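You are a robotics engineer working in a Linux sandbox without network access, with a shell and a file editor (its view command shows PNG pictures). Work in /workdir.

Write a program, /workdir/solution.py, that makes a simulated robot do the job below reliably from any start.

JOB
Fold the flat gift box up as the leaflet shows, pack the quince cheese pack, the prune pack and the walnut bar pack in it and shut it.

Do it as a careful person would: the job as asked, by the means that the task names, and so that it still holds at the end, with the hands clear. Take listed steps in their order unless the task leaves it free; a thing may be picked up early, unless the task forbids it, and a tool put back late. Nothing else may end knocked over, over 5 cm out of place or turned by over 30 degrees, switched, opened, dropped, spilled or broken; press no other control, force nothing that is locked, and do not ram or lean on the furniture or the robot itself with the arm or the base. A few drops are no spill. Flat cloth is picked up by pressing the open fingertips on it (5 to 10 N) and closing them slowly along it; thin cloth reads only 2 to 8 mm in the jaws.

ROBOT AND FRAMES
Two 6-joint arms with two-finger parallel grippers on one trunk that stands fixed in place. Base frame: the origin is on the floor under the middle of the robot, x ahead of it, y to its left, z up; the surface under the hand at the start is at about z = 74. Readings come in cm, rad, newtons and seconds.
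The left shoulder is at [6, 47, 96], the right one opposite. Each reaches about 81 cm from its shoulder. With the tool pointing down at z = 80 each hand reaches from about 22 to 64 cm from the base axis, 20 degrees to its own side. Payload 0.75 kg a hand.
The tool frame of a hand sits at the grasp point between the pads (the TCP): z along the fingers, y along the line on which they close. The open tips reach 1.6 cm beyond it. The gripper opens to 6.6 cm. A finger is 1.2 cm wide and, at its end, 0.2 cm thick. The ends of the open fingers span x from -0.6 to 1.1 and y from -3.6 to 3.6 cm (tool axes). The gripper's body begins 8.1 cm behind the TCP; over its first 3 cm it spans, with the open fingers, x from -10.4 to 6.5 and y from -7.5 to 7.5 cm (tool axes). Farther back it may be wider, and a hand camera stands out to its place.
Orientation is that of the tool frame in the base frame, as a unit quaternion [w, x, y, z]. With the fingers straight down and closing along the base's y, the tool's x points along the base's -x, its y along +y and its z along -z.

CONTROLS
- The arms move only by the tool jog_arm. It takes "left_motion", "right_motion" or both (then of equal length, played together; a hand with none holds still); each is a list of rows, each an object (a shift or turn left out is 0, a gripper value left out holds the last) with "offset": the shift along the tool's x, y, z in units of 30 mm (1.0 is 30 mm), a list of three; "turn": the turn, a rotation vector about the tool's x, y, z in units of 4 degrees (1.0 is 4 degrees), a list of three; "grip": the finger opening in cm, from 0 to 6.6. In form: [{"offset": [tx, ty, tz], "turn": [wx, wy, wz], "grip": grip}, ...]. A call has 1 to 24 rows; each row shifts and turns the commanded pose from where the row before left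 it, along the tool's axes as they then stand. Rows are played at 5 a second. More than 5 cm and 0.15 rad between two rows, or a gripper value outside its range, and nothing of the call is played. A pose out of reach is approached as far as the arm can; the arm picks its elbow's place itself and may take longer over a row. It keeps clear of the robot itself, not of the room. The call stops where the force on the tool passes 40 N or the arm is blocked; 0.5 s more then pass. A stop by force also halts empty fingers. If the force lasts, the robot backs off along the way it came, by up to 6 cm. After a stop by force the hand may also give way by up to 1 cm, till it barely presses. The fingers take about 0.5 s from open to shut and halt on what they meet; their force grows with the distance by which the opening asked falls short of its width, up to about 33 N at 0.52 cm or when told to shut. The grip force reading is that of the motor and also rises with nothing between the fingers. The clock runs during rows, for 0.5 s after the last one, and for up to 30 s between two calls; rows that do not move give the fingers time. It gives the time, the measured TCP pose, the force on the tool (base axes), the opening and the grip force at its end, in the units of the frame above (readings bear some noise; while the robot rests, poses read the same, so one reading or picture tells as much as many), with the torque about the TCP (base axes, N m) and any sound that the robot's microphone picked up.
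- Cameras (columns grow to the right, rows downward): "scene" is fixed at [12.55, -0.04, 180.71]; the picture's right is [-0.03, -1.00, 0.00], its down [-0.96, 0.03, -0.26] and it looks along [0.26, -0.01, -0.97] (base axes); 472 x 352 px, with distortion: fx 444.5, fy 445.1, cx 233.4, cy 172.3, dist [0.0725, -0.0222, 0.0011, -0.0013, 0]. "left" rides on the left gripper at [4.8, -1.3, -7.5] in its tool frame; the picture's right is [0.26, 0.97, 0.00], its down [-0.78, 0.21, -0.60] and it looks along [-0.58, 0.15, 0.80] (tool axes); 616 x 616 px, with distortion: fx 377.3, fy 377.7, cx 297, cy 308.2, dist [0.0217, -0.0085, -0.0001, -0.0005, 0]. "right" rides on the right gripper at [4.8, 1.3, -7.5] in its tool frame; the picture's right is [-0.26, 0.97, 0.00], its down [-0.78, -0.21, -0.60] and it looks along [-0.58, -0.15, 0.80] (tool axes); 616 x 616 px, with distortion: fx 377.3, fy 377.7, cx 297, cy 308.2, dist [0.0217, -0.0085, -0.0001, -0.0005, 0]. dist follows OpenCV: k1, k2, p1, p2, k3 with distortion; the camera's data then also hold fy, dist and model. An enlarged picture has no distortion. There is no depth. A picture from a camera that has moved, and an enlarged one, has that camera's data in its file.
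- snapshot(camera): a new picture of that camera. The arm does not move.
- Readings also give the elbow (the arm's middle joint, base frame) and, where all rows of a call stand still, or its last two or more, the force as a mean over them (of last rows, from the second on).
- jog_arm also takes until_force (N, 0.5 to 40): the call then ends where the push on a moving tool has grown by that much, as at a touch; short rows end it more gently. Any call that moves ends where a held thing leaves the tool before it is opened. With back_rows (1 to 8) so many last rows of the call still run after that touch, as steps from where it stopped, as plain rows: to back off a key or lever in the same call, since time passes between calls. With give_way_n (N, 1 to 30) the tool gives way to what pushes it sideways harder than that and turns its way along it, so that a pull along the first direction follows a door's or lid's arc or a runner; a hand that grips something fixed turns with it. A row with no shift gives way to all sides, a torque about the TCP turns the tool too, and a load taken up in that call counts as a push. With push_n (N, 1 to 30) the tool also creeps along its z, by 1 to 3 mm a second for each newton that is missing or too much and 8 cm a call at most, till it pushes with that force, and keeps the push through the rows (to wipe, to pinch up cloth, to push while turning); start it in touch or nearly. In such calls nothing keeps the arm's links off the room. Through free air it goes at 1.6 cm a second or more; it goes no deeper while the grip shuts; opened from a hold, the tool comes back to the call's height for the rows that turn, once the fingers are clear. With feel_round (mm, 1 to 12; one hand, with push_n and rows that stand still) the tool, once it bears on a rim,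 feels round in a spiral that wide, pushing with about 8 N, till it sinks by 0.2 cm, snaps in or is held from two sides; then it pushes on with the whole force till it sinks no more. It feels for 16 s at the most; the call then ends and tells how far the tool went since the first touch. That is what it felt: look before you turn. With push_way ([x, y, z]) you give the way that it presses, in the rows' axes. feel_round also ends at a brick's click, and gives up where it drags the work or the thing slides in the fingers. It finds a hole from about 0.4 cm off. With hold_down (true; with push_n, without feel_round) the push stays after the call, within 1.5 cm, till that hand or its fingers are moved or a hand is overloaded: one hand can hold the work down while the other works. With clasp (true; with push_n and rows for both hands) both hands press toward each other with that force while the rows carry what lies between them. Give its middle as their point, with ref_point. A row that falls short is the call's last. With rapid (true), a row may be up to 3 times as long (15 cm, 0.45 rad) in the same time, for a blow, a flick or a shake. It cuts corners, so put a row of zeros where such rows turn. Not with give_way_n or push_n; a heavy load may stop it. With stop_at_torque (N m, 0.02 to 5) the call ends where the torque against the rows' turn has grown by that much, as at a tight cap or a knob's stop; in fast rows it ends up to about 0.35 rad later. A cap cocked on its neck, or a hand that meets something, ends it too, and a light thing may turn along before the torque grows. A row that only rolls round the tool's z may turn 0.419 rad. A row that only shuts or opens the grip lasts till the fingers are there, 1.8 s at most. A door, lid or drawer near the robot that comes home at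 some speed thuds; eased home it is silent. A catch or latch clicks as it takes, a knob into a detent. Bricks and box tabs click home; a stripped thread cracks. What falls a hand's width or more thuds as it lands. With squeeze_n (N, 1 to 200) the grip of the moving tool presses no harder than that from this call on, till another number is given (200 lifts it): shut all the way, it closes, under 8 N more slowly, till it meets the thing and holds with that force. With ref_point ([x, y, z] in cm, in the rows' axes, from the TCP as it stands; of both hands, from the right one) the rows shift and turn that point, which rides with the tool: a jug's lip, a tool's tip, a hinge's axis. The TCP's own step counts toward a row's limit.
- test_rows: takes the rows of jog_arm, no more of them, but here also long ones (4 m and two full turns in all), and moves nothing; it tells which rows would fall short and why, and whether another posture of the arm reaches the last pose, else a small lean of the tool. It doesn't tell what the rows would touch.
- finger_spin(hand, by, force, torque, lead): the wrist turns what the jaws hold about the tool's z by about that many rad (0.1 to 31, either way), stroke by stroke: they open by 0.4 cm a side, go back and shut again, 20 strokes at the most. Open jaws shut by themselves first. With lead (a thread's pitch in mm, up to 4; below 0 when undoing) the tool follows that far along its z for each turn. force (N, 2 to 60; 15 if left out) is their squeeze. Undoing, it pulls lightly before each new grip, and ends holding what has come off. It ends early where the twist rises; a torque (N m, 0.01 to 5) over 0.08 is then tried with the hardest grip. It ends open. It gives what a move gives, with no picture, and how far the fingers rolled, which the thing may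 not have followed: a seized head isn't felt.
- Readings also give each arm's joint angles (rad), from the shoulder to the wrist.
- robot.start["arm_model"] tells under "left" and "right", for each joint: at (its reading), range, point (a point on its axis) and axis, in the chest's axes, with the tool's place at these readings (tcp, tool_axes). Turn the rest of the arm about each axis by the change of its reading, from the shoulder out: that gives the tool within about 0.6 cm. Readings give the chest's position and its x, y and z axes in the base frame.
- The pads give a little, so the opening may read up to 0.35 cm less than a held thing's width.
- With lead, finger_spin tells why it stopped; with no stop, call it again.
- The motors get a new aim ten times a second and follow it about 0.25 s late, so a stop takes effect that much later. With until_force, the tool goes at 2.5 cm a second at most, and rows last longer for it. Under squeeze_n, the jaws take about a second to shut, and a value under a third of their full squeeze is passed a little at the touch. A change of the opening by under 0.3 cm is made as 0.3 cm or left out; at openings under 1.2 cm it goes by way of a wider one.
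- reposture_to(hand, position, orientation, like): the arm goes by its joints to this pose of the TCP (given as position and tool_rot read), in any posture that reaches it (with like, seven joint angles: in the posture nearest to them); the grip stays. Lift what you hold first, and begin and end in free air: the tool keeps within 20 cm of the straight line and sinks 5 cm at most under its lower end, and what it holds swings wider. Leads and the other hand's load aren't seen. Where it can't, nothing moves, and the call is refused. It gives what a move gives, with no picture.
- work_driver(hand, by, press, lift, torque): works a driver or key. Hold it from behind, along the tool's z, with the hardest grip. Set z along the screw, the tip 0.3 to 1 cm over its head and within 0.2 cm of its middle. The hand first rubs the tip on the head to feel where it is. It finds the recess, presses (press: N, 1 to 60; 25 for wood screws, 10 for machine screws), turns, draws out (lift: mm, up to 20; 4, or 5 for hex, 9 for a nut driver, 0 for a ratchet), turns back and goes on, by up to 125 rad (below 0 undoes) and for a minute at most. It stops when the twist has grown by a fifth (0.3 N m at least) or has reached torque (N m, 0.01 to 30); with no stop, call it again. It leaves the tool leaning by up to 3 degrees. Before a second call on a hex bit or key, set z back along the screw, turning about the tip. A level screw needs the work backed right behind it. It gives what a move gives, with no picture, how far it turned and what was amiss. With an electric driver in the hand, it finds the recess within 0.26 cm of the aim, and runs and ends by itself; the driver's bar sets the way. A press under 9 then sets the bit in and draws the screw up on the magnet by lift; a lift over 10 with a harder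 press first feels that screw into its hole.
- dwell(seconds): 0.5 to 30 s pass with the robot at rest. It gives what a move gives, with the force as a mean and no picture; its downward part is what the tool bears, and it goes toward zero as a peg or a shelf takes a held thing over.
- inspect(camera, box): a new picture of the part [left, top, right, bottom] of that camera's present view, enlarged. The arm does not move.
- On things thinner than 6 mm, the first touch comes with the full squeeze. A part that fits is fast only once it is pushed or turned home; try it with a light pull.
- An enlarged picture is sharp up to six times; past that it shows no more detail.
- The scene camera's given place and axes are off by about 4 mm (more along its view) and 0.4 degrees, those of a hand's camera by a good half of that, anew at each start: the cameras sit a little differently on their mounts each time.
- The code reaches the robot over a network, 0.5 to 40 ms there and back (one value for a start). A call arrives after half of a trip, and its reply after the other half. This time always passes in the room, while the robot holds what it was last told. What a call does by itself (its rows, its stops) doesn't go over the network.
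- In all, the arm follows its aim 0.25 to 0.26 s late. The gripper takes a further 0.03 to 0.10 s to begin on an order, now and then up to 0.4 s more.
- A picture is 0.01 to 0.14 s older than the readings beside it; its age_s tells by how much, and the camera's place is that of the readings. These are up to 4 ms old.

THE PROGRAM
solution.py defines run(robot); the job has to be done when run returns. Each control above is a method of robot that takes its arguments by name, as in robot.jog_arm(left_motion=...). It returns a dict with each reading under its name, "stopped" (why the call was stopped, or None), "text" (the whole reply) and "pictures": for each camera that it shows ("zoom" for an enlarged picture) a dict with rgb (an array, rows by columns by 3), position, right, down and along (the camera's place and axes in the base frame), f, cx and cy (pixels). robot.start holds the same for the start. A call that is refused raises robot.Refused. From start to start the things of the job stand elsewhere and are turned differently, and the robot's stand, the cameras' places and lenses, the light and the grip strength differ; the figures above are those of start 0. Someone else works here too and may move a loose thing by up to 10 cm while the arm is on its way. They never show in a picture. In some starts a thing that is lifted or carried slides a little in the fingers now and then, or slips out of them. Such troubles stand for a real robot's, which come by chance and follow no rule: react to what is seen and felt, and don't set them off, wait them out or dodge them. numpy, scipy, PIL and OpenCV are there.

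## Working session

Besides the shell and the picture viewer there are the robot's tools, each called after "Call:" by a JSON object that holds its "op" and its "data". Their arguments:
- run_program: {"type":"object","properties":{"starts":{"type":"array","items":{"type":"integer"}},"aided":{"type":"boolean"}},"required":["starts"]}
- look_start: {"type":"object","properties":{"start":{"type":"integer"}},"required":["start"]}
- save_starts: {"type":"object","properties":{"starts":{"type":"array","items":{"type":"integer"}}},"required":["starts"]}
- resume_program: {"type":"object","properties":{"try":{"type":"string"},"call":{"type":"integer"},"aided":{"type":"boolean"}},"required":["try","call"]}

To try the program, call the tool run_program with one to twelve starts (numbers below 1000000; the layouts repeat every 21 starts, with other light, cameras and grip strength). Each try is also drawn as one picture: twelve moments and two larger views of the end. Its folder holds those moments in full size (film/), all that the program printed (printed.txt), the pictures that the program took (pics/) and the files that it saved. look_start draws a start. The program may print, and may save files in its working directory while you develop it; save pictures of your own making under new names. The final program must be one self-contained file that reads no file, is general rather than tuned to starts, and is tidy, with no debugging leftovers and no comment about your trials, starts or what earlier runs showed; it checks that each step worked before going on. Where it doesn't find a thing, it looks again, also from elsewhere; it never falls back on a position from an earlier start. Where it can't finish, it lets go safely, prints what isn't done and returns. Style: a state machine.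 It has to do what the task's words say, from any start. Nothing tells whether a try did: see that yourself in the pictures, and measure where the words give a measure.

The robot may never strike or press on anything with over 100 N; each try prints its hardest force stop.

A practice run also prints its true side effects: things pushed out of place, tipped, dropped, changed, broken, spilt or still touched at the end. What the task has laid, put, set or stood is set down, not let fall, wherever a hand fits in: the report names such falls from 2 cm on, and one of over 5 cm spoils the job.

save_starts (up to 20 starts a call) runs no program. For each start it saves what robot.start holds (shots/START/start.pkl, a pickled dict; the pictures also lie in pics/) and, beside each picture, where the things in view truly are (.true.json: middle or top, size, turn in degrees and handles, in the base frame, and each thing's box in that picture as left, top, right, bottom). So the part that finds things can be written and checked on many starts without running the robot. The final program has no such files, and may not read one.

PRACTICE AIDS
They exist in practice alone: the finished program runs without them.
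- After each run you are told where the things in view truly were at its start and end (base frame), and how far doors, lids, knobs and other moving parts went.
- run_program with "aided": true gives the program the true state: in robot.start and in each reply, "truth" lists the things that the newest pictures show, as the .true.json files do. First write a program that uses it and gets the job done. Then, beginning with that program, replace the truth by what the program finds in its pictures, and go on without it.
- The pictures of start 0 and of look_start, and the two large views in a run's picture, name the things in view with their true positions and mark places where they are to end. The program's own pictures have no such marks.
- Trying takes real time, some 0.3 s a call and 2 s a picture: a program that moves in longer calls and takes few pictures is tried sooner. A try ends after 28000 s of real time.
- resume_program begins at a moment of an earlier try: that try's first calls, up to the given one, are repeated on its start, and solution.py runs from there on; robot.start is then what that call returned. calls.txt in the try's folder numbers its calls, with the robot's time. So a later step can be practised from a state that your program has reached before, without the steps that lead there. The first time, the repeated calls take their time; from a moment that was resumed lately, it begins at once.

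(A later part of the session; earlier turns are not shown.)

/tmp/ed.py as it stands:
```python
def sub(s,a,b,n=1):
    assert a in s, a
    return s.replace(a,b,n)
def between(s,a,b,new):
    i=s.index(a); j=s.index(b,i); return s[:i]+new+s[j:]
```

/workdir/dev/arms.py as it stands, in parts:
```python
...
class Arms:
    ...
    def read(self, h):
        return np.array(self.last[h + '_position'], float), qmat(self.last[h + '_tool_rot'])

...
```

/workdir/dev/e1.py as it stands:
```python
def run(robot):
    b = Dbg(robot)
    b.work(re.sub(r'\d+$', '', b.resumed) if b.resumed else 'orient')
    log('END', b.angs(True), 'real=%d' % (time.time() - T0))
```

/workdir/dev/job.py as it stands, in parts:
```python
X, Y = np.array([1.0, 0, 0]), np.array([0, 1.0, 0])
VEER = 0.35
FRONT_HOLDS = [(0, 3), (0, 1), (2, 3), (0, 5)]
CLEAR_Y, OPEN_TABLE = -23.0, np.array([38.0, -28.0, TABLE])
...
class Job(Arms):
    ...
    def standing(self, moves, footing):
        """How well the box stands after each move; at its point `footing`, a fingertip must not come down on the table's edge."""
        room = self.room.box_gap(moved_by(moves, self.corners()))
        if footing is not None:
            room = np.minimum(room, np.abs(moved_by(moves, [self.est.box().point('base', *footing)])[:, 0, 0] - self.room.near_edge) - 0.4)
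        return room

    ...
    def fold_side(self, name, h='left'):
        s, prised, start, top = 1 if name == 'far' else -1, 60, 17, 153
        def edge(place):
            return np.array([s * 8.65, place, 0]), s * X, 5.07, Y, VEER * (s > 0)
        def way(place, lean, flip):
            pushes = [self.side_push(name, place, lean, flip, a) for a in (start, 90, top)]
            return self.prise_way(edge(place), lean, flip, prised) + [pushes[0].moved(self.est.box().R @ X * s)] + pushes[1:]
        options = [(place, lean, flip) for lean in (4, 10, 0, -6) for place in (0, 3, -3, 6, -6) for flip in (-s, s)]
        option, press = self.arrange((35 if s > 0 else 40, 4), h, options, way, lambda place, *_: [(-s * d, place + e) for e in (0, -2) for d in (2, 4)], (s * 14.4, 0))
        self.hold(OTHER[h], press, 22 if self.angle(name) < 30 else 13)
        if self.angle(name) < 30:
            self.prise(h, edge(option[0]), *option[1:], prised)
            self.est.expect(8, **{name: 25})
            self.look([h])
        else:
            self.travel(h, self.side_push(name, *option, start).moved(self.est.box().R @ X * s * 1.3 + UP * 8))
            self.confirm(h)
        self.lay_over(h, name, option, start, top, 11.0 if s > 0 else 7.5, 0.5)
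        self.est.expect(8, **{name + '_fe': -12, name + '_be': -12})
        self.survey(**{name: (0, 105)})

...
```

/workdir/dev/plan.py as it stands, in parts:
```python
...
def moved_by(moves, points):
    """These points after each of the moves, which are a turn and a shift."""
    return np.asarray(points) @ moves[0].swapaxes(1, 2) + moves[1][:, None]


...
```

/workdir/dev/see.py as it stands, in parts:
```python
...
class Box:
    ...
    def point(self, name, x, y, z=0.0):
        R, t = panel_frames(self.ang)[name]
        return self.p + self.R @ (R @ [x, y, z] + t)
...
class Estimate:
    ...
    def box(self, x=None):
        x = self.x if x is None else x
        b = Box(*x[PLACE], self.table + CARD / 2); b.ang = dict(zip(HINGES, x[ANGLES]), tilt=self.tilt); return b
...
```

```bash
cd /workdir/dev; cut -c1-170 ../runs/052_start9/log.txt | grep -v "look\|File\|~~\|^    "| head -60
```

```text
   choose left 1.3 (-3, 10, 1) [4.0, -5.0, 0.6, -0.0, 0.7, -0.7]
[60] bear 22 sent 8 idle 5 r:[3.6,-4.9,0.8] e=[-0.4,0.1,0.1] F=[0,-2,18] g=5.01  
[61] bear 22 sent 14 idle 5 r:[3.6,-4.9,0.8] e=[-0.4,0.1,0.1] F=[-3,-4,25] g=5.01  
[62] bear 22 sent 16 idle 5 r:[3.6,-4.9,0.8] e=[-0.4,0.1,0.1] F=[-1,-2,28] g=5.01  
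[67] down l:[-14.8,-2.7,0.0] e=[-0.4,0.3,-0.1] F=[-5,8,15] g=6.6  
T 0 12 0
[68] in5 0.0 l:[-13.7,-3.0,-0.0] e=[-0.0,0.0,-0.0] F=[-14,11,10] g=6.6 r:[3.6,-4.6,0.8] e=[-0.5,0.1,0.1] F=[-1,0,27] g=4.98  
[69] in 0.0 l:[-13.5,-3.0,0.0] e=[0.3,-0.0,-0.0] F=[-21,15,11] g=6.6 r:[3.8,-4.8,0.8] e=[-0.3,-0.0,0.1] F=[5,1,27] g=4.92  box=46.4,8.2,-14
T -0.3 12 0
[72] in5 0.1 l:[-13.7,-2.9,-0.0] e=[0.0,0.1,-0.0] F=[-12,7,11] g=6.6 r:[3.6,-5.0,0.8] e=[-0.2,-0.1,0.1] F=[14,7,25] g=4.98  
[73] in 0.0 l:[-13.6,-2.8,-0.0] e=[0.1,0.2,-0.0] F=[-20,7,14] g=6.6 r:[3.6,-5.0,0.8] e=[-0.2,-0.1,0.1] F=[4,1,26] g=4.95  box=46.5,8.1,-15
T -0.6 12 0
[76] in5 0.1 l:[-14.1,-2.7,-0.0] e=[-0.4,0.3,-0.0] F=[-13,5,9] g=6.6 r:[3.6,-5.0,0.8] e=[-0.1,-0.1,0.1] F=[4,2,28] g=4.95  box=46.6,8.0,-15
[77] in 0.1 l:[-13.6,-2.5,-0.0] e=[0.1,0.5,-0.0] F=[-20,4,12] g=6.6 r:[3.6,-5.1,0.8] e=[-0.1,-0.2,0.1] F=[9,3,28] g=4.95  
T 0.3 12 0
[80] in5 0.0 l:[-13.7,-3.1,-0.0] e=[0.0,-0.1,-0.0] F=[-12,10,7] g=6.6 r:[3.5,-5.0,0.8] e=[-0.1,-0.2,0.1] F=[6,1,27] g=4.98  
  STOP 81 stopped in row 2 (right hand): the force on the tool passed its limit at 40 N (the readings are from after the stop); the commanded pose is now the me
ution.py", line 1221, in fold_side
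<run_path>.Setback: stopped in row 2 (right hand): the force on the tool passed its limit at 40 N (the readings are from after the stop); the commanded pose is now the me
```

```bash
cd /workdir/dev; python3 - <<'E'
exec(open('/tmp/ed.py').read())
s=open('job.py').read()
s=sub(s,"VEER * (s > 0)","0.35 * (s > 0)")
s=sub(s,"VEER = 0.35\n","")
s=sub(s,'''at its point `footing`, a fingertip must not come down on the table's edge."""''','''at the points `footing`, a fingertip must not come down on the table's edge."""''')
s=sub(s,"""            room = np.minimum(room, np.abs(moved_by(moves, [self.est.box().point('base', *footing)])[:, 0, 0] - self.room.near_edge) - 0.4)
""","""            inland = moved_by(moves, [self.est.box().point('base', *point) for point in footing])[:, :, 0] - self.room.near_edge
            room = np.minimum(room, np.maximum(inland.min(1) - 0.2, -inland.max(1) - 0.9))
""")
s=sub(s,"for d in (2, 4)], (s * 14.4, 0))","for d in (2, 4)],\n                                    [(s * 14.4, -6), (s * 14.4, 3)])")
open('job.py','w').write(s)
E
grep -n "def moved_by" -A8 plan.py; ./mk e1.py; cat /tmp/t3.py | head -40
```

```text
128:def moved_by(moves, points):
129-    """These points after each of the moves, which are a turn and a shift."""
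130-    return np.asarray(points) @ moves[0].swapaxes(1, 2) + moves[1][:, None]
131-
132-
133-def swept(h, aims, room, box=None, moves=STAY):
134-    """The least room that a hand has at these aims after each move of the work, and the balls that it fills after the first."""
135-    P, R = moved_by(moves, [a.p for a in aims]), moves[0][:, None] @ np.array([a.R for a in aims])
136-    q, elbows, beyond = postures(h, P, R)
exec(open('/workdir/dev/off.py').read())
import re,os
os.chdir('/tmp')
for d in sys.argv[1:]:
  for ck in sorted(glob.glob(f'/workdir/runs/{d}/ck_*.pkl'),key=lambda f:int(re.findall(r'(\d+)\.pkl',f)[0])):
    st=re.sub(r'\d+\.pkl','',ck.split('ck_')[1])
    if st not in ('sides','ears','front_up','front_top','front_roll','wings_upright'): continue
    RESUME=(st,base64.b64encode(open(ck,'rb').read()))
    class R: Refused=ValueError; start=pickle.loads(open(ck,'rb').read())['last']
    b=Dbg(R)
    try: a,k=grab(b,lambda b:getattr(b,st)())
    except (KeyError,AttributeError): continue
    t=time.time()
    room,opt,press=b.choose(a[1],a[2],a[3],a[4],1.3,folds=k.get('folds',()))
    out=f'{room:.1f}'
    if room<0.9:
        bp=b.best_place(a[0],a[1],a[2],a[3],a[4],a[5] if len(a)>5 else None,k.get('folds',()))
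        out+=f' best {bp[1]:.1f} {f1(bp[0])}'
    print(d[-7:],ck.split('ck_')[1][:-4],f1(b.est.x[:3],1),out,f'{time.time()-t:.0f}s',flush=True)
```

Call:
{"op": "run_program", "data": {"starts": [6,9,12,16,0,2,3,13,14,15,17,19], "aided": true}}

```text
start 6: the program ran to its end; ended at 618 s after 304 calls; force stops 0; side effects: sweet box is still touched; picture: runs/053_start6/film.png
truly, at the start (base frame, cm): flat gift box middle [40.5, 8.1, 74.1], turned -19.0 degrees; quince cheese pack middle [38.3, -21.9, 75.1], turned 1.0 degrees; flat gift box inside top [40.5, 8.2, 74.3], turned -19.0 degrees; prune pack middle [40.8, -35.4, 75.1], turned 69.0 degrees; walnut bar pack middle [52.0, -18.3, 75.0], turned -28.0 degrees; flat gift box left side middle [29.9, 11.8, 74.1], turned to 0.0 degrees (shut 90.0, open 0.0); flat gift box front wall middle [36.6, -3.0, 74.1], turned to -0.0 degrees (shut 90.0, open 0.0); flat gift box left front ear middle [26.1, 0.6, 74.1], turned to -0.0 degrees (shut 90.0, open 0.0); flat gift box wall top middle [35.7, -5.7, 74.1], turned to -0.0 degrees (shut 90.0, open 0.0); flat gift box left back ear middle [33.7, 22.8, 74.1], turned to 0.0 degrees (shut 90.0, open 0.0); flat gift box back wall middle [44.3, 19.2, 74.1], turned to -0.0 degrees (shut 90.0, open 0.0); flat gift box inner wall middle [34.8, -8.4, 74.1], turned to 0.0 degrees (shut 90.0, open 0.0); flat gift box right side middle [51.1, 4.4, 74.1], turned to 0.0 degrees (shut 90.0, open 0.0); flat gift box right front ear middle [47.2, -6.7, 74.1], turned to -0.0 degrees (shut 90.0, open 0.0); flat gift box right back ear middle [54.9, 15.4, 74.1], turned to 0.0 degrees (shut 90.0, open 0.0); flat gift box lid middle [48.0, 29.7, 74.1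], turned to 0.0 degrees (shut 90.0, open 0.0)
truly, at the end (base frame, cm): flat gift box middle [38.0, 2.7, 74.1], turned -1.0 degrees; quince cheese pack middle [33.6, -27.4, 75.1], turned 1.0 degrees; flat gift box inside top [38.0, 2.8, 74.3], turned -1.0 degrees; prune pack middle [40.8, -35.4, 75.1], turned 69.0 degrees; walnut bar pack middle [51.3, -29.5, 75.0], turned -27.0 degrees; flat gift box inner wall middle [37.8, -10.3, 80.6], turned to 1.5 degrees (shut 90.0, open 0.0); flat gift box wall top middle [37.8, -10.4, 77.7], turned to 52.3 degrees (shut 90.0, open 0.0); flat gift box left back ear middle [32.3, 11.4, 76.7], turned to 93.3 degrees (shut 90.0, open 0.0); flat gift box right back ear middle [44.0, 11.3, 76.8], turned to 93.3 degrees (shut 90.0, open 0.0); flat gift box left side middle [29.3, 2.8, 76.7], turned to 89.7 degrees (shut 90.0, open 0.0); flat gift box right side middle [46.8, 2.6, 76.7], turned to 86.8 degrees (shut 90.0, open 0.0); flat gift box back wall middle [38.1, 14.4, 74.1], turned to 0.1 degrees (shut 90.0, open 0.0); flat gift box front wall middle [37.9, -8.5, 75.8], turned to 39.2 degrees (shut 90.0, open 0.0); flat gift box left front ear middle [32.2, -6.1, 76.7], turned to 89.6 degrees (shut 90.0, open 0.0); flat gift box right front ear middle [43.8, -6.2, 76.9], turned to 89.3 degrees (shut 90.0, open 0.0); flat gift box lid middle [38.2, 25.6, 74.2], turned to -0.0 degrees (shut 90.0, open 0.0)
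truly, parts that move: flat gift box left side turns from 90 (shut) to 0 (open) degrees: 0 at the start, 0 to 150.6 on the way, 89.7 at the end; flat gift box front wall turns from 90 (shut) to 0 (open) degrees: -0 at the start, -1.3 to 89.9 on the way, 39.2 at the end; flat gift box left front ear turns from 90 (shut) to 0 (open) degrees: -0 at the start, -43.8 to 150.8 on the way, 89.6 at the end; flat gift box wall top turns from 90 (shut) to 0 (open) degrees: -0 at the start, -4.7 to 91.5 on the way, 52.3 at the end; flat gift box left back ear turns from 90 (shut) to 0 (open) degrees: 0 at the start, -43.7 to 156.9 on the way, 93.3 at the end; flat gift box back wall turns from 90 (shut) to 0 (open) degrees: -0 at the start, -1.7 to 1.8 on the way, 0.1 at the end; flat gift box inner wall turns from 90 (shut) to 0 (open) degrees: 0 at the start, -9.7 to 19.3 on the way, 1.5 at the end; flat gift box right side turns from 90 (shut) to 0 (open) degrees: 0 at the start, 0 to 146.6 on the way, 86.8 at the end

start 9: the program ran to its end; ended at 651 s after 314 calls; force stops 2, the hardest at 40 N; side effects: sweet box is still touched; picture: runs/053_start9/film.png
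truly, at the start (base frame, cm): flat gift box middle [46.2, 8.3, 74.1], turned -14.0 degrees; quince cheese pack middle [35.4, -18.5, 75.1], turned -65.0 degrees; flat gift box inside top [46.2, 8.5, 74.3], turned -14.0 degrees; prune pack middle [41.1, -34.3, 75.1], turned -165.0 degrees; walnut bar pack middle [49.0, -23.1, 75.0], turned 125.0 degrees; flat gift box left side middle [35.3, 11.1, 74.1], turned to 0.0 degrees (shut 90.0, open 0.0); flat gift box left front ear middle [32.4, -0.3, 74.1], turned to -0.0 degrees (shut 90.0, open 0.0); flat gift box left back ear middle [38.2, 22.4, 74.1], turned to 0.0 degrees (shut 90.0, open 0.0); flat gift box front wall middle [43.3, -3.1, 74.1], turned to -0.0 degrees (shut 90.0, open 0.0); flat gift box wall top middle [42.6, -5.9, 74.1], turned to -0.0 degrees (shut 90.0, open 0.0); flat gift box back wall middle [49.1, 19.7, 74.1], turned to -0.0 degrees (shut 90.0, open 0.0); flat gift box inner wall middle [41.9, -8.6, 74.1], turned to 0.0 degrees (shut 90.0, open 0.0); flat gift box right side middle [57.1, 5.5, 74.1], turned to 0.0 degrees (shut 90.0, open 0.0); flat gift box right front ear middle [54.1, -5.9, 74.1], turned to -0.0 degrees (shut 90.0, open 0.0); flat gift box left lid wing middle [42.1, 33.4, 74.1], turned to 0.0 degrees (shut 90.0, open 0.0); flat gift box right back ear middle [59.9, 16.8, 74.1], turned to 0.0 degrees (shut 90.0, open 0.0)
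truly, at the end (base frame, cm): flat gift box middle [37.3, 2.5, 74.1], turned -3.0 degrees; quince cheese pack middle [32.4, -27.2, 75.1], turned -1.0 degrees; flat gift box inside top [37.3, 2.7, 74.3], turned -3.0 degrees; prune pack middle [41.1, -34.3, 75.1], turned -165.0 degrees; walnut bar pack middle [49.7, -28.7, 75.0], turned 125.0 degrees; flat gift box inner wall middle [36.6, -10.6, 80.5], turned to 3.3 degrees (shut 90.0, open 0.0); flat gift box right back ear middle [43.7, 10.8, 76.8], turned to 92.9 degrees (shut 90.0, open 0.0); flat gift box wall top middle [36.6, -10.7, 77.6], turned to 51.0 degrees (shut 90.0, open 0.0); flat gift box right side middle [46.1, 2.0, 76.7], turned to 87.0 degrees (shut 90.0, open 0.0); flat gift box left back ear middle [31.8, 11.4, 76.9], turned to 93.6 degrees (shut 90.0, open 0.0); flat gift box back wall middle [37.9, 14.2, 74.1], turned to 0.1 degrees (shut 90.0, open 0.0); flat gift box left side middle [28.5, 2.9, 76.7], turned to 85.8 degrees (shut 90.0, open 0.0); flat gift box front wall middle [36.7, -8.7, 75.7], turned to 37.4 degrees (shut 90.0, open 0.0); flat gift box left front ear middle [31.0, -6.0, 76.9], turned to 89.6 degrees (shut 90.0, open 0.0); flat gift box right front ear middle [42.7, -6.7, 76.9], turned to 88.8 degrees (shut 90.0, open 0.0); flat gift box lid middle [38.5, 25.4, 74.2], turned to -0.1 degrees (shut 90.0, open 0.0)
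truly, parts that move: flat gift box left side turns from 90 (shut) to 0 (open) degrees: 0 at the start, 0 to 144.2 on the way, 85.8 at the end; flat gift box left front ear turns from 90 (shut) to 0 (open) degrees: -0 at the start, -22.2 to 151.2 on the way, 89.6 at the end; flat gift box left back ear turns from 90 (shut) to 0 (open) degrees: 0 at the start, -22.2 to 157.3 on the way, 93.6 at the end; flat gift box front wall turns from 90 (shut) to 0 (open) degrees: -0 at the start, -2.8 to 85 on the way, 37.4 at the end; flat gift box wall top turns from 90 (shut) to 0 (open) degrees: -0 at the start, -2.6 to 89.4 on the way, 51 at the end; flat gift box back wall turns from 90 (shut) to 0 (open) degrees: -0 at the start, -2.9 to 0.6 on the way, 0.1 at the end; flat gift box inner wall turns from 90 (shut) to 0 (open) degrees: 0 at the start, -5.1 to 22.8 on the way, 3.3 at the end; flat gift box right side turns from 90 (shut) to 0 (open) degrees: 0 at the start, 0 to 146.8 on the way, 87 at the end

start 12: the program ran to its end; ended at 703 s after 329 calls; force stops 0; side effects: sweet box is still touched; picture: runs/053_start12/film.png
truly, at the start (base frame, cm): flat gift box middle [44.8, 9.1, 74.1], turned 17.0 degrees; quince cheese pack middle [26.4, -35.2, 75.1], turned -54.0 degrees; flat gift box inside top [44.7, 9.2, 74.3], turned 17.0 degrees; prune pack middle [46.2, -30.2, 75.1], turned -14.0 degrees; walnut bar pack middle [25.2, -8.9, 75.0], turned -92.0 degrees; flat gift box left side middle [34.0, 5.8, 74.1], turned to 0.0 degrees (shut 90.0, open 0.0); flat gift box left front ear middle [37.5, -5.5, 74.1], turned to -0.0 degrees (shut 90.0, open 0.0); flat gift box left back ear middle [30.6, 16.9, 74.1], turned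 to 0.0 degrees (shut 90.0, open 0.0); flat gift box front wall middle [48.2, -2.2, 74.1], turned to -0.0 degrees (shut 90.0, open 0.0); flat gift box wall top middle [49.1, -4.9, 74.1], turned to -0.0 degrees (shut 90.0, open 0.0); flat gift box inner wall middle [49.9, -7.6, 74.1], turned to 0.0 degrees (shut 90.0, open 0.0); flat gift box back wall middle [41.3, 20.3, 74.1], turned to -0.0 degrees (shut 90.0, open 0.0); flat gift box left lid wing middle [28.2, 28.3, 74.1], turned to 0.0 degrees (shut 90.0, open 0.0); flat gift box right side middle [55.5, 12.4, 74.1], turned to 0.0 degrees (shut 90.0, open 0.0); flat gift box right front ear middle [58.9, 1.1, 74.1], turned to -0.0 degrees (shut 90.0, open 0.0); flat gift box lid middle [38.0, 31.0, 74.1], turned to 0.0 degrees (shut 90.0, open 0.0)
truly, at the end (base frame, cm): flat gift box middle [35.1, 3.3, 74.1], turned -1.0 degrees; quince cheese pack middle [26.4, -35.2, 75.1], turned -54.0 degrees; flat gift box inside top [35.1, 3.5, 74.3], turned -1.0 degrees; prune pack middle [46.2, -30.2, 75.1], turned -14.0 degrees; walnut bar pack middle [31.8, -27.5, 75.0], turned 179.0 degrees; flat gift box inner wall middle [34.8, -10.0, 80.5], turned to 8.4 degrees (shut 90.0, open 0.0); flat gift box left back ear middle [29.4, 12.1, 76.7], turned to 92.2 degrees (shut 90.0, open 0.0); flat gift box back wall middle [35.3, 15.0, 74.1], turned to 0.1 degrees (shut 90.0, open 0.0); flat gift box right back ear middle [41.2, 11.8, 76.9], turned to 93.3 degrees (shut 90.0, open 0.0); flat gift box wall top middle [34.8, -9.9, 77.6], turned to 44.2 degrees (shut 90.0, open 0.0); flat gift box left side middle [26.4, 3.4, 76.7], turned to 89.9 degrees (shut 90.0, open 0.0); flat gift box front wall middle [34.9,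 -7.9, 75.7], turned to 38.0 degrees (shut 90.0, open 0.0); flat gift box left front ear middle [29.2, -5.4, 76.7], turned to 89.7 degrees (shut 90.0, open 0.0); flat gift box right side middle [43.9, 3.1, 76.7], turned to 86.1 degrees (shut 90.0, open 0.0); flat gift box right front ear middle [40.8, -5.7, 76.9], turned to 88.5 degrees (shut 90.0, open 0.0); flat gift box lid middle [35.5, 26.2, 74.2], turned to -0.1 degrees (shut 90.0, open 0.0)
truly, parts that move: flat gift box left side turns from 90 (shut) to 0 (open) degrees: 0 at the start, 0 to 153.4 on the way, 89.9 at the end; flat gift box left front ear turns from 90 (shut) to 0 (open) degrees: -0 at the start, -53.6 to 151.5 on the way, 89.7 at the end; flat gift box left back ear turns from 90 (shut) to 0 (open) degrees: 0 at the start, -53.5 to 155.3 on the way, 92.2 at the end; flat gift box front wall turns from 90 (shut) to 0 (open) degrees: -0 at the start, -1.5 to 85.3 on the way, 38 at the end; flat gift box wall top turns from 90 (shut) to 0 (open) degrees: -0 at the start, -1.6 to 79.5 on the way, 44.2 at the end; flat gift box inner wall turns from 90 (shut) to 0 (open) degrees: 0 at the start, -7.2 to 53.8 on the way, 8.4 at the end; flat gift box back wall turns from 90 (shut) to 0 (open) degrees: -0 at the start, -0.9 to 0.3 on the way, 0.1 at the end; flat gift box left lid wing turns from 90 (shut) to 0 (open) degrees: 0 at the start, 0 to 0.4 on the way, 0.3 at the end

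start 16: the program ran to its end; ended at 594 s after 288 calls; force stops 0; side effects: sweet box is still touched; picture: runs/053_start16/film.png
truly, at the start (base frame, cm): flat gift box middle [50.8, 21.3, 74.1], turned -9.0 degrees; quince cheese pack middle [40.8, -30.9, 75.1], turned -174.0 degrees; flat gift box inside top [50.8, 21.5, 74.3], turned -9.0 degrees; prune pack middle [41.0, -13.5, 75.1], turned 131.0 degrees; walnut bar pack middle [57.1, -10.8, 75.0], turned 104.0 degrees; flat gift box left front ear middle [37.9, 11.5, 74.1], turned to -0.0 degrees (shut 90.0, open 0.0); flat gift box left side middle [39.7, 23.1, 74.1], turned to 0.0 degrees (shut 90.0, open 0.0); flat gift box front wall middle [48.9, 9.7, 74.1], turned to -0.0 degrees (shut 90.0, open 0.0); flat gift box wall top middle [48.5, 6.9, 74.1], turned to -0.0 degrees (shut 90.0, open 0.0); flat gift box inner wall middle [48.0, 4.1, 74.1], turned to 0.0 degrees (shut 90.0, open 0.0); flat gift box left back ear middle [41.5, 34.6, 74.1], turned to 0.0 degrees (shut 90.0, open 0.0); flat gift box back wall middle [52.6, 32.9, 74.1], turned to -0.0 degrees (shut 90.0, open 0.0); flat gift box right front ear middle [60.0, 8.0, 74.1], turned to -0.0 degrees (shut 90.0, open 0.0); flat gift box right side middle [61.9, 19.6, 74.1], turned to 0.0 degrees (shut 90.0, open 0.0); flat gift box right back ear middle [63.7, 31.1, 74.1], turned to 0.0 degrees (shut 90.0, open 0.0); flat gift box left lid wing middle [44.3, 45.9, 74.1], turned to 0.0 degrees (shut 90.0, open 0.0)
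truly, at the end (base frame, cm): flat gift box middle [38.3, 3.3, 74.1], turned 0.0 degrees; quince cheese pack middle [40.8, -30.9, 75.1], turned -174.0 degrees; flat gift box inside top [38.3, 3.4, 74.3], turned 0.0 degrees; prune pack middle [50.3, -27.0, 75.1], turned 180.0 degrees; walnut bar pack middle [54.6, -37.2, 75.0], turned 104.0 degrees; flat gift box inner wall middle [38.2, -9.9, 80.6], turned to 5.0 degrees (shut 90.0, open 0.0); flat gift box wall top middle [38.2, -9.9, 77.7], turned to 45.2 degrees (shut 90.0, open 0.0); flat gift box right back ear middle [44.2, 11.9, 76.8], turned to 92.9 degrees (shut 90.0, open 0.0); flat gift box right side middle [47.1, 3.2, 76.7], turned to 87.0 degrees (shut 90.0, open 0.0); flat gift box left back ear middle [32.4, 11.9, 76.8], turned to 93.3 degrees (shut 90.0, open 0.0); flat gift box back wall middle [38.3, 15.0, 74.1], turned to 0.1 degrees (shut 90.0, open 0.0); flat gift box front wall middle [38.3, -7.9, 75.8], turned to 39.4 degrees (shut 90.0, open 0.0); flat gift box left side middle [29.5, 3.3, 76.7], turned to 87.9 degrees (shut 90.0, open 0.0); flat gift box left front ear middle [32.4, -5.6, 76.8], turned to 89.2 degrees (shut 90.0, open 0.0); flat gift box right front ear middle [44.1, -5.6, 76.8], turned to 89.2 degrees (shut 90.0, open 0.0); flat gift box lid middle [38.3, 26.2, 74.2], turned to -0.1 degrees (shut 90.0, open 0.0)
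truly, parts that move: flat gift box left front ear turns from 90 (shut) to 0 (open) degrees: -0 at the start, -27.5 to 150.2 on the way, 89.2 at the end; flat gift box left side turns from 90 (shut) to 0 (open) degrees: 0 at the start, 0 to 147.7 on the way, 87.9 at the end; flat gift box front wall turns from 90 (shut) to 0 (open) degrees: -0 at the start, -1.3 to 84.6 on the way, 39.4 at the end; flat gift box wall top turns from 90 (shut) to 0 (open) degrees: -0 at the start, -0.2 to 80.8 on the way, 45.2 at the end; flat gift box inner wall turns from 90 (shut) to 0 (open) degrees: 0 at the start, -9.2 to 41.6 on the way, 5 at the end; flat gift box left back ear turns from 90 (shut) to 0 (open) degrees: 0 at the start, -27.8 to 156.8 on the way, 93.3 at the end; flat gift box back wall turns from 90 (shut) to 0 (open) degrees: -0 at the start, -1.4 to 1 on the way, 0.1 at the end; flat gift box right front ear turns from 90 (shut) to 0 (open) degrees: -0 at the start, -27.9 to 150.4 on the way, 89.2 at the end

start 0: the program ran to its end; ended at 531 s after 254 calls; force stops 0; side effects: sweet box is still touched; picture: runs/053_start0/film.png
truly, at the start (base frame, cm): flat gift box middle [38.2, 10.6, 74.1], turned 9.0 degrees; quince cheese pack middle [41.9, -20.7, 75.1], turned -172.0 degrees; flat gift box inside top [38.2, 10.8, 74.3], turned 9.0 degrees; prune pack middle [57.0, -29.3, 75.1], turned -85.0 degrees; walnut bar pack middle [33.6, -25.4, 75.0], turned -78.0 degrees; flat gift box left side middle [27.2, 8.9, 74.1], turned to 0.0 degrees (shut 90.0, open 0.0); flat gift box front wall middle [40.1, -1.0, 74.1], turned to -0.0 degrees (shut 90.0, open 0.0); flat gift box back wall middle [36.4, 22.2, 74.1], turned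 to -0.0 degrees (shut 90.0, open 0.0); flat gift box left front ear middle [29.0, -2.7, 74.1], turned to -0.0 degrees (shut 90.0, open 0.0); flat gift box left back ear middle [25.4, 20.4, 74.1], turned to 0.0 degrees (shut 90.0, open 0.0); flat gift box wall top middle [40.5, -3.8, 74.1], turned to -0.0 degrees (shut 90.0, open 0.0); flat gift box right side middle [49.3, 12.4, 74.1], turned to 0.0 degrees (shut 90.0, open 0.0); flat gift box inner wall middle [41.0, -6.6, 74.1], turned to 0.0 degrees (shut 90.0, open 0.0); flat gift box right front ear middle [51.1, 0.8, 74.1], turned to -0.0 degrees (shut 90.0, open 0.0); flat gift box right back ear middle [47.5, 23.9, 74.1], turned to 0.0 degrees (shut 90.0, open 0.0); flat gift box lid middle [34.7, 33.3, 74.1], turned to 0.0 degrees (shut 90.0, open 0.0)
truly, at the end (base frame, cm): flat gift box middle [35.4, 3.6, 74.1], turned -1.0 degrees; quince cheese pack middle [42.5, -27.8, 75.1], turned -172.0 degrees; flat gift box inside top [35.4, 3.8, 74.3], turned -1.0 degrees; prune pack middle [57.0, -29.3, 75.1], turned -85.0 degrees; walnut bar pack middle [33.4, -29.1, 75.0], turned -77.0 degrees; flat gift box inner wall middle [35.2, -9.4, 80.5], turned to 8.5 degrees (shut 90.0, open 0.0); flat gift box left back ear middle [29.6, 12.4, 76.8], turned to 93.4 degrees (shut 90.0, open 0.0); flat gift box back wall middle [35.6, 15.4, 74.2], turned to 0.1 degrees (shut 90.0, open 0.0); flat gift box right back ear middle [41.5, 12.2, 76.8], turned to 93.4 degrees (shut 90.0, open 0.0); flat gift box wall top middle [35.2, -9.6, 77.7], turned to 46.4 degrees (shut 90.0, open 0.0); flat gift box front wall middle [35.2, -7.5, 75.7], turned to 38.4 degrees (shut 90.0, open 0.0); flat gift box left side middle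 [26.6, 3.8, 76.7], turned to 87.8 degrees (shut 90.0, open 0.0); flat gift box left front ear middle [29.4, -5.1, 76.8], turned to 89.5 degrees (shut 90.0, open 0.0); flat gift box right front ear middle [41.1, -5.3, 76.8], turned to 89.5 degrees (shut 90.0, open 0.0); flat gift box right side middle [44.2, 3.5, 76.7], turned to 87.4 degrees (shut 90.0, open 0.0); flat gift box lid middle [35.8, 26.6, 74.2], turned to -0.1 degrees (shut 90.0, open 0.0)
truly, parts that move: flat gift box left side turns from 90 (shut) to 0 (open) degrees: 0 at the start, 0 to 147.7 on the way, 87.8 at the end; flat gift box front wall turns from 90 (shut) to 0 (open) degrees: -0 at the start, -1.9 to 85.2 on the way, 38.4 at the end; flat gift box back wall turns from 90 (shut) to 0 (open) degrees: -0 at the start, -2.3 to 0.5 on the way, 0.1 at the end; flat gift box left front ear turns from 90 (shut) to 0 (open) degrees: -0 at the start, -31.8 to 150.9 on the way, 89.5 at the end; flat gift box left back ear turns from 90 (shut) to 0 (open) degrees: 0 at the start, -31.8 to 157.2 on the way, 93.4 at the end; flat gift box wall top turns from 90 (shut) to 0 (open) degrees: -0 at the start, -2.6 to 82.4 on the way, 46.4 at the end; flat gift box right side turns from 90 (shut) to 0 (open) degrees: 0 at the start, 0 to 146.8 on the way, 87.4 at the end; flat gift box inner wall turns from 90 (shut) to 0 (open) degrees: 0 at the start, -6.3 to 57.2 on the way, 8.5 at the end

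start 2: the program ran to its end; ended at 560 s after 260 calls; force stops 0; side effects: sweet box is still touched; picture: runs/053_start2/film.png
truly, at the start (base frame, cm): flat gift box middle [32.3, 3.9, 74.1], turned 11.0 degrees; quince cheese pack middle [26.3, -44.6, 75.1], turned 72.0 degrees; flat gift box inside top [32.3, 4.0, 74.3], turned 11.0 degrees; prune pack middle [30.3, -29.4, 75.1], turned -116.0 degrees; walnut bar pack middle [43.8, -42.8, 75.0], turned -3.0 degrees; flat gift box front wall middle [34.5, -7.7, 74.1], turned to -0.0 degrees (shut 90.0, open 0.0); flat gift box left side middle [21.3, 1.8, 74.1], turned to 0.0 degrees (shut 90.0, open 0.0); flat gift box left front ear middle [23.5, -9.7, 74.1], turned to -0.0 degrees (shut 90.0, open 0.0); flat gift box wall top middle [35.0, -10.5, 74.1], turned to -0.0 degrees (shut 90.0, open 0.0); flat gift box inner wall middle [35.5, -13.3, 74.1], turned to 0.0 degrees (shut 90.0, open 0.0); flat gift box right side middle [43.4, 5.9, 74.1], turned to 0.0 degrees (shut 90.0, open 0.0); flat gift box right front ear middle [45.5, -5.7, 74.1], turned to -0.0 degrees (shut 90.0, open 0.0); flat gift box back wall middle [30.2, 15.4, 74.1], turned to -0.0 degrees (shut 90.0, open 0.0); flat gift box left back ear middle [19.2, 13.3, 74.1], turned to 0.0 degrees (shut 90.0, open 0.0); flat gift box right back ear middle [41.2, 17.4, 74.1], turned to 0.0 degrees (shut 90.0, open 0.0); box leaflet middle [61.8, 4.0, 87.3], turned -100.0 degrees
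truly, at the end (base frame, cm): flat gift box middle [34.7, 3.7, 74.1], turned -2.0 degrees; quince cheese pack middle [26.3, -44.6, 75.1], turned 72.0 degrees; flat gift box inside top [34.7, 3.8, 74.3], turned -2.0 degrees; prune pack middle [30.3, -29.4, 75.1], turned -116.0 degrees; walnut bar pack middle [43.8, -42.8, 75.0], turned -3.0 degrees; flat gift box inner wall middle [34.3, -9.5, 80.5], turned to 10.0 degrees (shut 90.0, open 0.0); flat gift box left back ear middle [29.0, 12.5, 76.8], turned to 92.8 degrees (shut 90.0, open 0.0); flat gift box back wall middle [35.0, 15.4, 74.2], turned to 0.2 degrees (shut 90.0, open 0.0); flat gift box right back ear middle [40.9, 12.2, 76.9], turned to 93.3 degrees (shut 90.0, open 0.0); flat gift box wall top middle [34.3, -9.5, 77.7], turned to 43.1 degrees (shut 90.0, open 0.0); flat gift box left side middle [25.9, 3.9, 76.7], turned to 87.2 degrees (shut 90.0, open 0.0); flat gift box front wall middle [34.4, -7.5, 75.8], turned to 38.7 degrees (shut 90.0, open 0.0); flat gift box left front ear middle [28.6, -5.0, 76.8], turned to 89.2 degrees (shut 90.0, open 0.0); flat gift box right side middle [43.5, 3.4, 76.7], turned to 85.6 degrees (shut 90.0, open 0.0); flat gift box right front ear middle [40.3, -5.4, 76.9], turned to 88.5 degrees (shut 90.0, open 0.0); flat gift box lid middle [35.3, 26.6, 74.2], turned to -0.2 degrees (shut 90.0, open 0.0)
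truly, parts that move: flat gift box front wall turns from 90 (shut) to 0 (open) degrees: -0 at the start, -0.3 to 84 on the way, 38.7 at the end; flat gift box left side turns from 90 (shut) to 0 (open) degrees: 0 at the start, 0 to 146.8 on the way, 87.2 at the end; flat gift box left front ear turns from 90 (shut) to 0 (open) degrees: -0 at the start, -27.9 to 150.6 on the way, 89.2 at the end; flat gift box wall top turns from 90 (shut) to 0 (open) degrees: -0 at the start, -2.4 to 77.4 on the way, 43.1 at the end; flat gift box inner wall turns from 90 (shut) to 0 (open) degrees: 0 at the start, -5.1 to 57.9 on the way, 10 at the end; flat gift box right side turns from 90 (shut) to 0 (open) degrees: 0 at the start, 0 to 144 on the way, 85.6 at the end; flat gift box right front ear turns from 90 (shut) to 0 (open) degrees: -0 at the start, -21.5 to 149.1 on the way, 88.5 at the end; flat gift box back wall turns from 90 (shut) to 0 (open) degrees: -0 at the start, -2.7 to 0.4 on the way, 0.2 at the end

start 3: the program ran to its end; ended at 566 s after 272 calls; force stops 0; side effects: sweet box is still touched; picture: runs/053_start3/film.png
truly, at the start (base frame, cm): flat gift box middle [39.6, 4.9, 74.1], turned -27.0 degrees; quince cheese pack middle [40.3, -20.4, 75.1], turned -167.0 degrees; flat gift box inside top [39.7, 5.1, 74.3], turned -27.0 degrees; prune pack middle [28.4, -23.5, 75.1], turned -88.0 degrees; walnut bar pack middle [48.8, -29.6, 75.0], turned -5.0 degrees; flat gift box left side middle [29.6, 10.0, 74.1], turned to 0.0 degrees (shut 90.0, open 0.0); flat gift box front wall middle [34.3, -5.5, 74.1], turned to -0.0 degrees (shut 90.0, open 0.0); flat gift box left front ear middle [24.3, -0.5, 74.1], turned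 to -0.0 degrees (shut 90.0, open 0.0); flat gift box back wall middle [44.9, 15.4, 74.1], turned to -0.0 degrees (shut 90.0, open 0.0); flat gift box left back ear middle [34.9, 20.4, 74.1], turned to 0.0 degrees (shut 90.0, open 0.0); flat gift box wall top middle [33.0, -8.1, 74.1], turned to -0.0 degrees (shut 90.0, open 0.0); flat gift box right side middle [49.6, -0.2, 74.1], turned to 0.0 degrees (shut 90.0, open 0.0); flat gift box inner wall middle [31.7, -10.7, 74.1], turned to 0.0 degrees (shut 90.0, open 0.0); flat gift box right front ear middle [44.3, -10.6, 74.1], turned to -0.0 degrees (shut 90.0, open 0.0); flat gift box right back ear middle [54.8, 10.3, 74.1], turned to 0.0 degrees (shut 90.0, open 0.0); flat gift box lid middle [49.9, 25.4, 74.1], turned to 0.0 degrees (shut 90.0, open 0.0)
truly, at the end (base frame, cm): flat gift box middle [38.6, 3.9, 74.1], turned 5.0 degrees; quince cheese pack middle [39.1, -26.7, 75.1], turned 180.0 degrees; flat gift box inside top [38.6, 4.1, 74.3], turned 5.0 degrees; prune pack middle [29.0, -28.5, 75.1], turned -87.0 degrees; walnut bar pack middle [48.8, -29.6, 75.0], turned -5.0 degrees; flat gift box inner wall middle [39.8, -9.3, 80.4], turned to 1.9 degrees (shut 90.0, open 0.0); flat gift box left back ear middle [32.0, 12.0, 76.7], turned to 94.0 degrees (shut 90.0, open 0.0); flat gift box back wall middle [37.5, 15.6, 74.1], turned to 0.1 degrees (shut 90.0, open 0.0); flat gift box right back ear middle [43.7, 13.1, 76.9], turned to 93.1 degrees (shut 90.0, open 0.0); flat gift box wall top middle [39.8, -9.3, 77.5], turned to 52.2 degrees (shut 90.0, open 0.0); flat gift box left side middle [30.0, 3.1, 76.7], turned to 90.2 degrees (shut 90.0, open 0.0); flat gift box front wall middle [39.6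, -7.2, 75.7], turned to 36.5 degrees (shut 90.0, open 0.0); flat gift box left front ear middle [33.7, -5.4, 76.7], turned to 88.8 degrees (shut 90.0, open 0.0); flat gift box right front ear middle [45.2, -4.3, 76.9], turned to 89.7 degrees (shut 90.0, open 0.0); flat gift box right side middle [47.3, 4.8, 76.7], turned to 86.6 degrees (shut 90.0, open 0.0); flat gift box lid middle [36.4, 26.8, 74.2], turned to -0.1 degrees (shut 90.0, open 0.0)
truly, parts that move: flat gift box left side turns from 90 (shut) to 0 (open) degrees: 0 at the start, 0 to 153 on the way, 90.2 at the end; flat gift box front wall turns from 90 (shut) to 0 (open) degrees: -0 at the start, -1.9 to 81.5 on the way, 36.5 at the end; flat gift box left front ear turns from 90 (shut) to 0 (open) degrees: -0 at the start, -52.7 to 149.5 on the way, 88.8 at the end; flat gift box back wall turns from 90 (shut) to 0 (open) degrees: -0 at the start, -1.6 to 0.2 on the way, 0.1 at the end; flat gift box left back ear turns from 90 (shut) to 0 (open) degrees: 0 at the start, -52.7 to 158 on the way, 94 at the end; flat gift box wall top turns from 90 (shut) to 0 (open) degrees: -0 at the start, -0.2 to 91.3 on the way, 52.2 at the end; flat gift box right side turns from 90 (shut) to 0 (open) degrees: 0 at the start, 0 to 146 on the way, 86.6 at the end; flat gift box inner wall turns from 90 (shut) to 0 (open) degrees: 0 at the start, -8.1 to 27.6 on the way, 1.9 at the end

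start 13: the program ran to its end; ended at 581 s after 283 calls; force stops 0; side effects: sweet box is still touched; picture: runs/053_start13/film.png
truly, at the start (base frame, cm): flat gift box middle [34.7, 21.3, 74.1], turned -9.0 degrees; quince cheese pack middle [26.4, -19.4, 75.1], turned 146.0 degrees; flat gift box inside top [34.7, 21.4, 74.3], turned -9.0 degrees; prune pack middle [37.3, -14.6, 75.1], turned -95.0 degrees; walnut bar pack middle [54.0, -13.6, 75.0], turned 131.0 degrees; flat gift box inner wall middle [31.9, 4.0, 74.1], turned to 0.0 degrees (shut 90.0, open 0.0); flat gift box wall top middle [32.3, 6.8, 74.1], turned to -0.0 degrees (shut 90.0, open 0.0); flat gift box right front ear middle [43.9, 7.9, 74.1], turned to -0.0 degrees (shut 90.0, open 0.0); flat gift box front wall middle [32.8, 9.7, 74.1], turned to -0.0 degrees (shut 90.0, open 0.0); flat gift box left front ear middle [21.7, 11.5, 74.1], turned to -0.0 degrees (shut 90.0, open 0.0); flat gift box left side middle [23.6, 23.1, 74.1], turned to 0.0 degrees (shut 90.0, open 0.0); flat gift box right side middle [45.7, 19.5, 74.1], turned to 0.0 degrees (shut 90.0, open 0.0); flat gift box back wall middle [36.5, 32.8, 74.1], turned to -0.0 degrees (shut 90.0, open 0.0); flat gift box left back ear middle [25.5, 34.6, 74.1], turned to 0.0 degrees (shut 90.0, open 0.0)
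truly, at the end (base frame, cm): flat gift box middle [34.3, 3.3, 74.1], turned -2.0 degrees; quince cheese pack middle [28.7, -29.2, 75.1], turned 147.0 degrees; flat gift box inside top [34.3, 3.5, 74.3], turned -2.0 degrees; prune pack middle [39.4, -28.8, 75.1], turned -96.0 degrees; walnut bar pack middle [53.6, -29.0, 75.0], turned 130.0 degrees; flat gift box inner wall middle [33.9, -9.9, 80.4], turned to 2.8 degrees (shut 90.0, open 0.0); flat gift box left back ear middle [28.6, 12.2, 76.9], turned to 92.2 degrees (shut 90.0, open 0.0); flat gift box back wall middle [34.7, 15.0, 74.1], turned to 0.1 degrees (shut 90.0, open 0.0); flat gift box right back ear middle [40.4, 11.8, 76.8], turned to 93.5 degrees (shut 90.0, open 0.0); flat gift box wall top middle [33.9, -10.0, 77.5], turned to 51.9 degrees (shut 90.0, open 0.0); flat gift box left side middle [25.5, 3.5, 76.7], turned to 86.5 degrees (shut 90.0, open 0.0); flat gift box front wall middle [34.0, -7.9, 75.7], turned to 36.4 degrees (shut 90.0, open 0.0); flat gift box left front ear middle [28.2, -5.4, 76.9], turned to 89.2 degrees (shut 90.0, open 0.0); flat gift box right side middle [43.1, 3.0, 76.7], turned to 88.2 degrees (shut 90.0, open 0.0); flat gift box right front ear middle [39.9, -5.7, 76.8], turned to 89.0 degrees (shut 90.0, open 0.0); flat gift box lid middle [35.0, 26.2, 74.2], turned to -0.1 degrees (shut 90.0, open 0.0)
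truly, parts that move: flat gift box inner wall turns from 90 (shut) to 0 (open) degrees: 0 at the start, -6 to 23.4 on the way, 2.8 at the end; flat gift box wall top turns from 90 (shut) to 0 (open) degrees: -0 at the start, -2.2 to 90.9 on the way, 51.9 at the end; flat gift box right front ear turns from 90 (shut) to 0 (open) degrees: -0 at the start, -34.1 to 150.4 on the way, 89 at the end; flat gift box front wall turns from 90 (shut) to 0 (open) degrees: -0 at the start, -1.2 to 83.7 on the way, 36.4 at the end; flat gift box left front ear turns from 90 (shut) to 0 (open) degrees: -0 at the start, -26.3 to 150.8 on the way, 89.2 at the end; flat gift box left side turns from 90 (shut) to 0 (open) degrees: 0 at the start, 0 to 145.7 on the way, 86.5 at the end; flat gift box right side turns from 90 (shut) to 0 (open) degrees: 0 at the start, 0 to 148.2 on the way, 88.2 at the end; flat gift box back wall turns from 90 (shut) to 0 (open) degrees: -0 at the start, -2.3 to 1.2 on the way, 0.1 at the end

start 14: the program ran to its end; ended at 689 s after 319 calls; force stops 0; side effects: sweet box is still touched; picture: runs/053_start14/film.png
truly, at the start (base frame, cm): flat gift box middle [39.3, 8.3, 74.1], turned 17.0 degrees; quince cheese pack middle [27.4, -14.0, 75.1], turned -124.0 degrees; flat gift box inside top [39.2, 8.4, 74.3], turned 17.0 degrees; prune pack middle [29.5, -43.2, 75.1], turned 66.0 degrees; walnut bar pack middle [36.3, -29.9, 75.0], turned 30.0 degrees; flat gift box left side middle [28.5, 5.1, 74.1], turned to 0.0 degrees (shut 90.0, open 0.0); flat gift box front wall middle [42.6, -2.9, 74.1], turned to -0.0 degrees (shut 90.0, open 0.0); flat gift box left front ear middle [31.9, -6.2, 74.1], turned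 to -0.0 degrees (shut 90.0, open 0.0); flat gift box back wall middle [35.9, 19.5, 74.1], turned to -0.0 degrees (shut 90.0, open 0.0); flat gift box left back ear middle [25.2, 16.3, 74.1], turned to 0.0 degrees (shut 90.0, open 0.0); flat gift box wall top middle [43.4, -5.7, 74.1], turned to -0.0 degrees (shut 90.0, open 0.0); flat gift box right side middle [50.0, 11.5, 74.1], turned to 0.0 degrees (shut 90.0, open 0.0); flat gift box inner wall middle [44.3, -8.4, 74.1], turned to 0.0 degrees (shut 90.0, open 0.0); flat gift box right front ear middle [53.4, 0.2, 74.1], turned to -0.0 degrees (shut 90.0, open 0.0); flat gift box right back ear middle [46.6, 22.7, 74.1], turned to 0.0 degrees (shut 90.0, open 0.0); flat gift box lid middle [32.7, 30.2, 74.1], turned to 0.0 degrees (shut 90.0, open 0.0)
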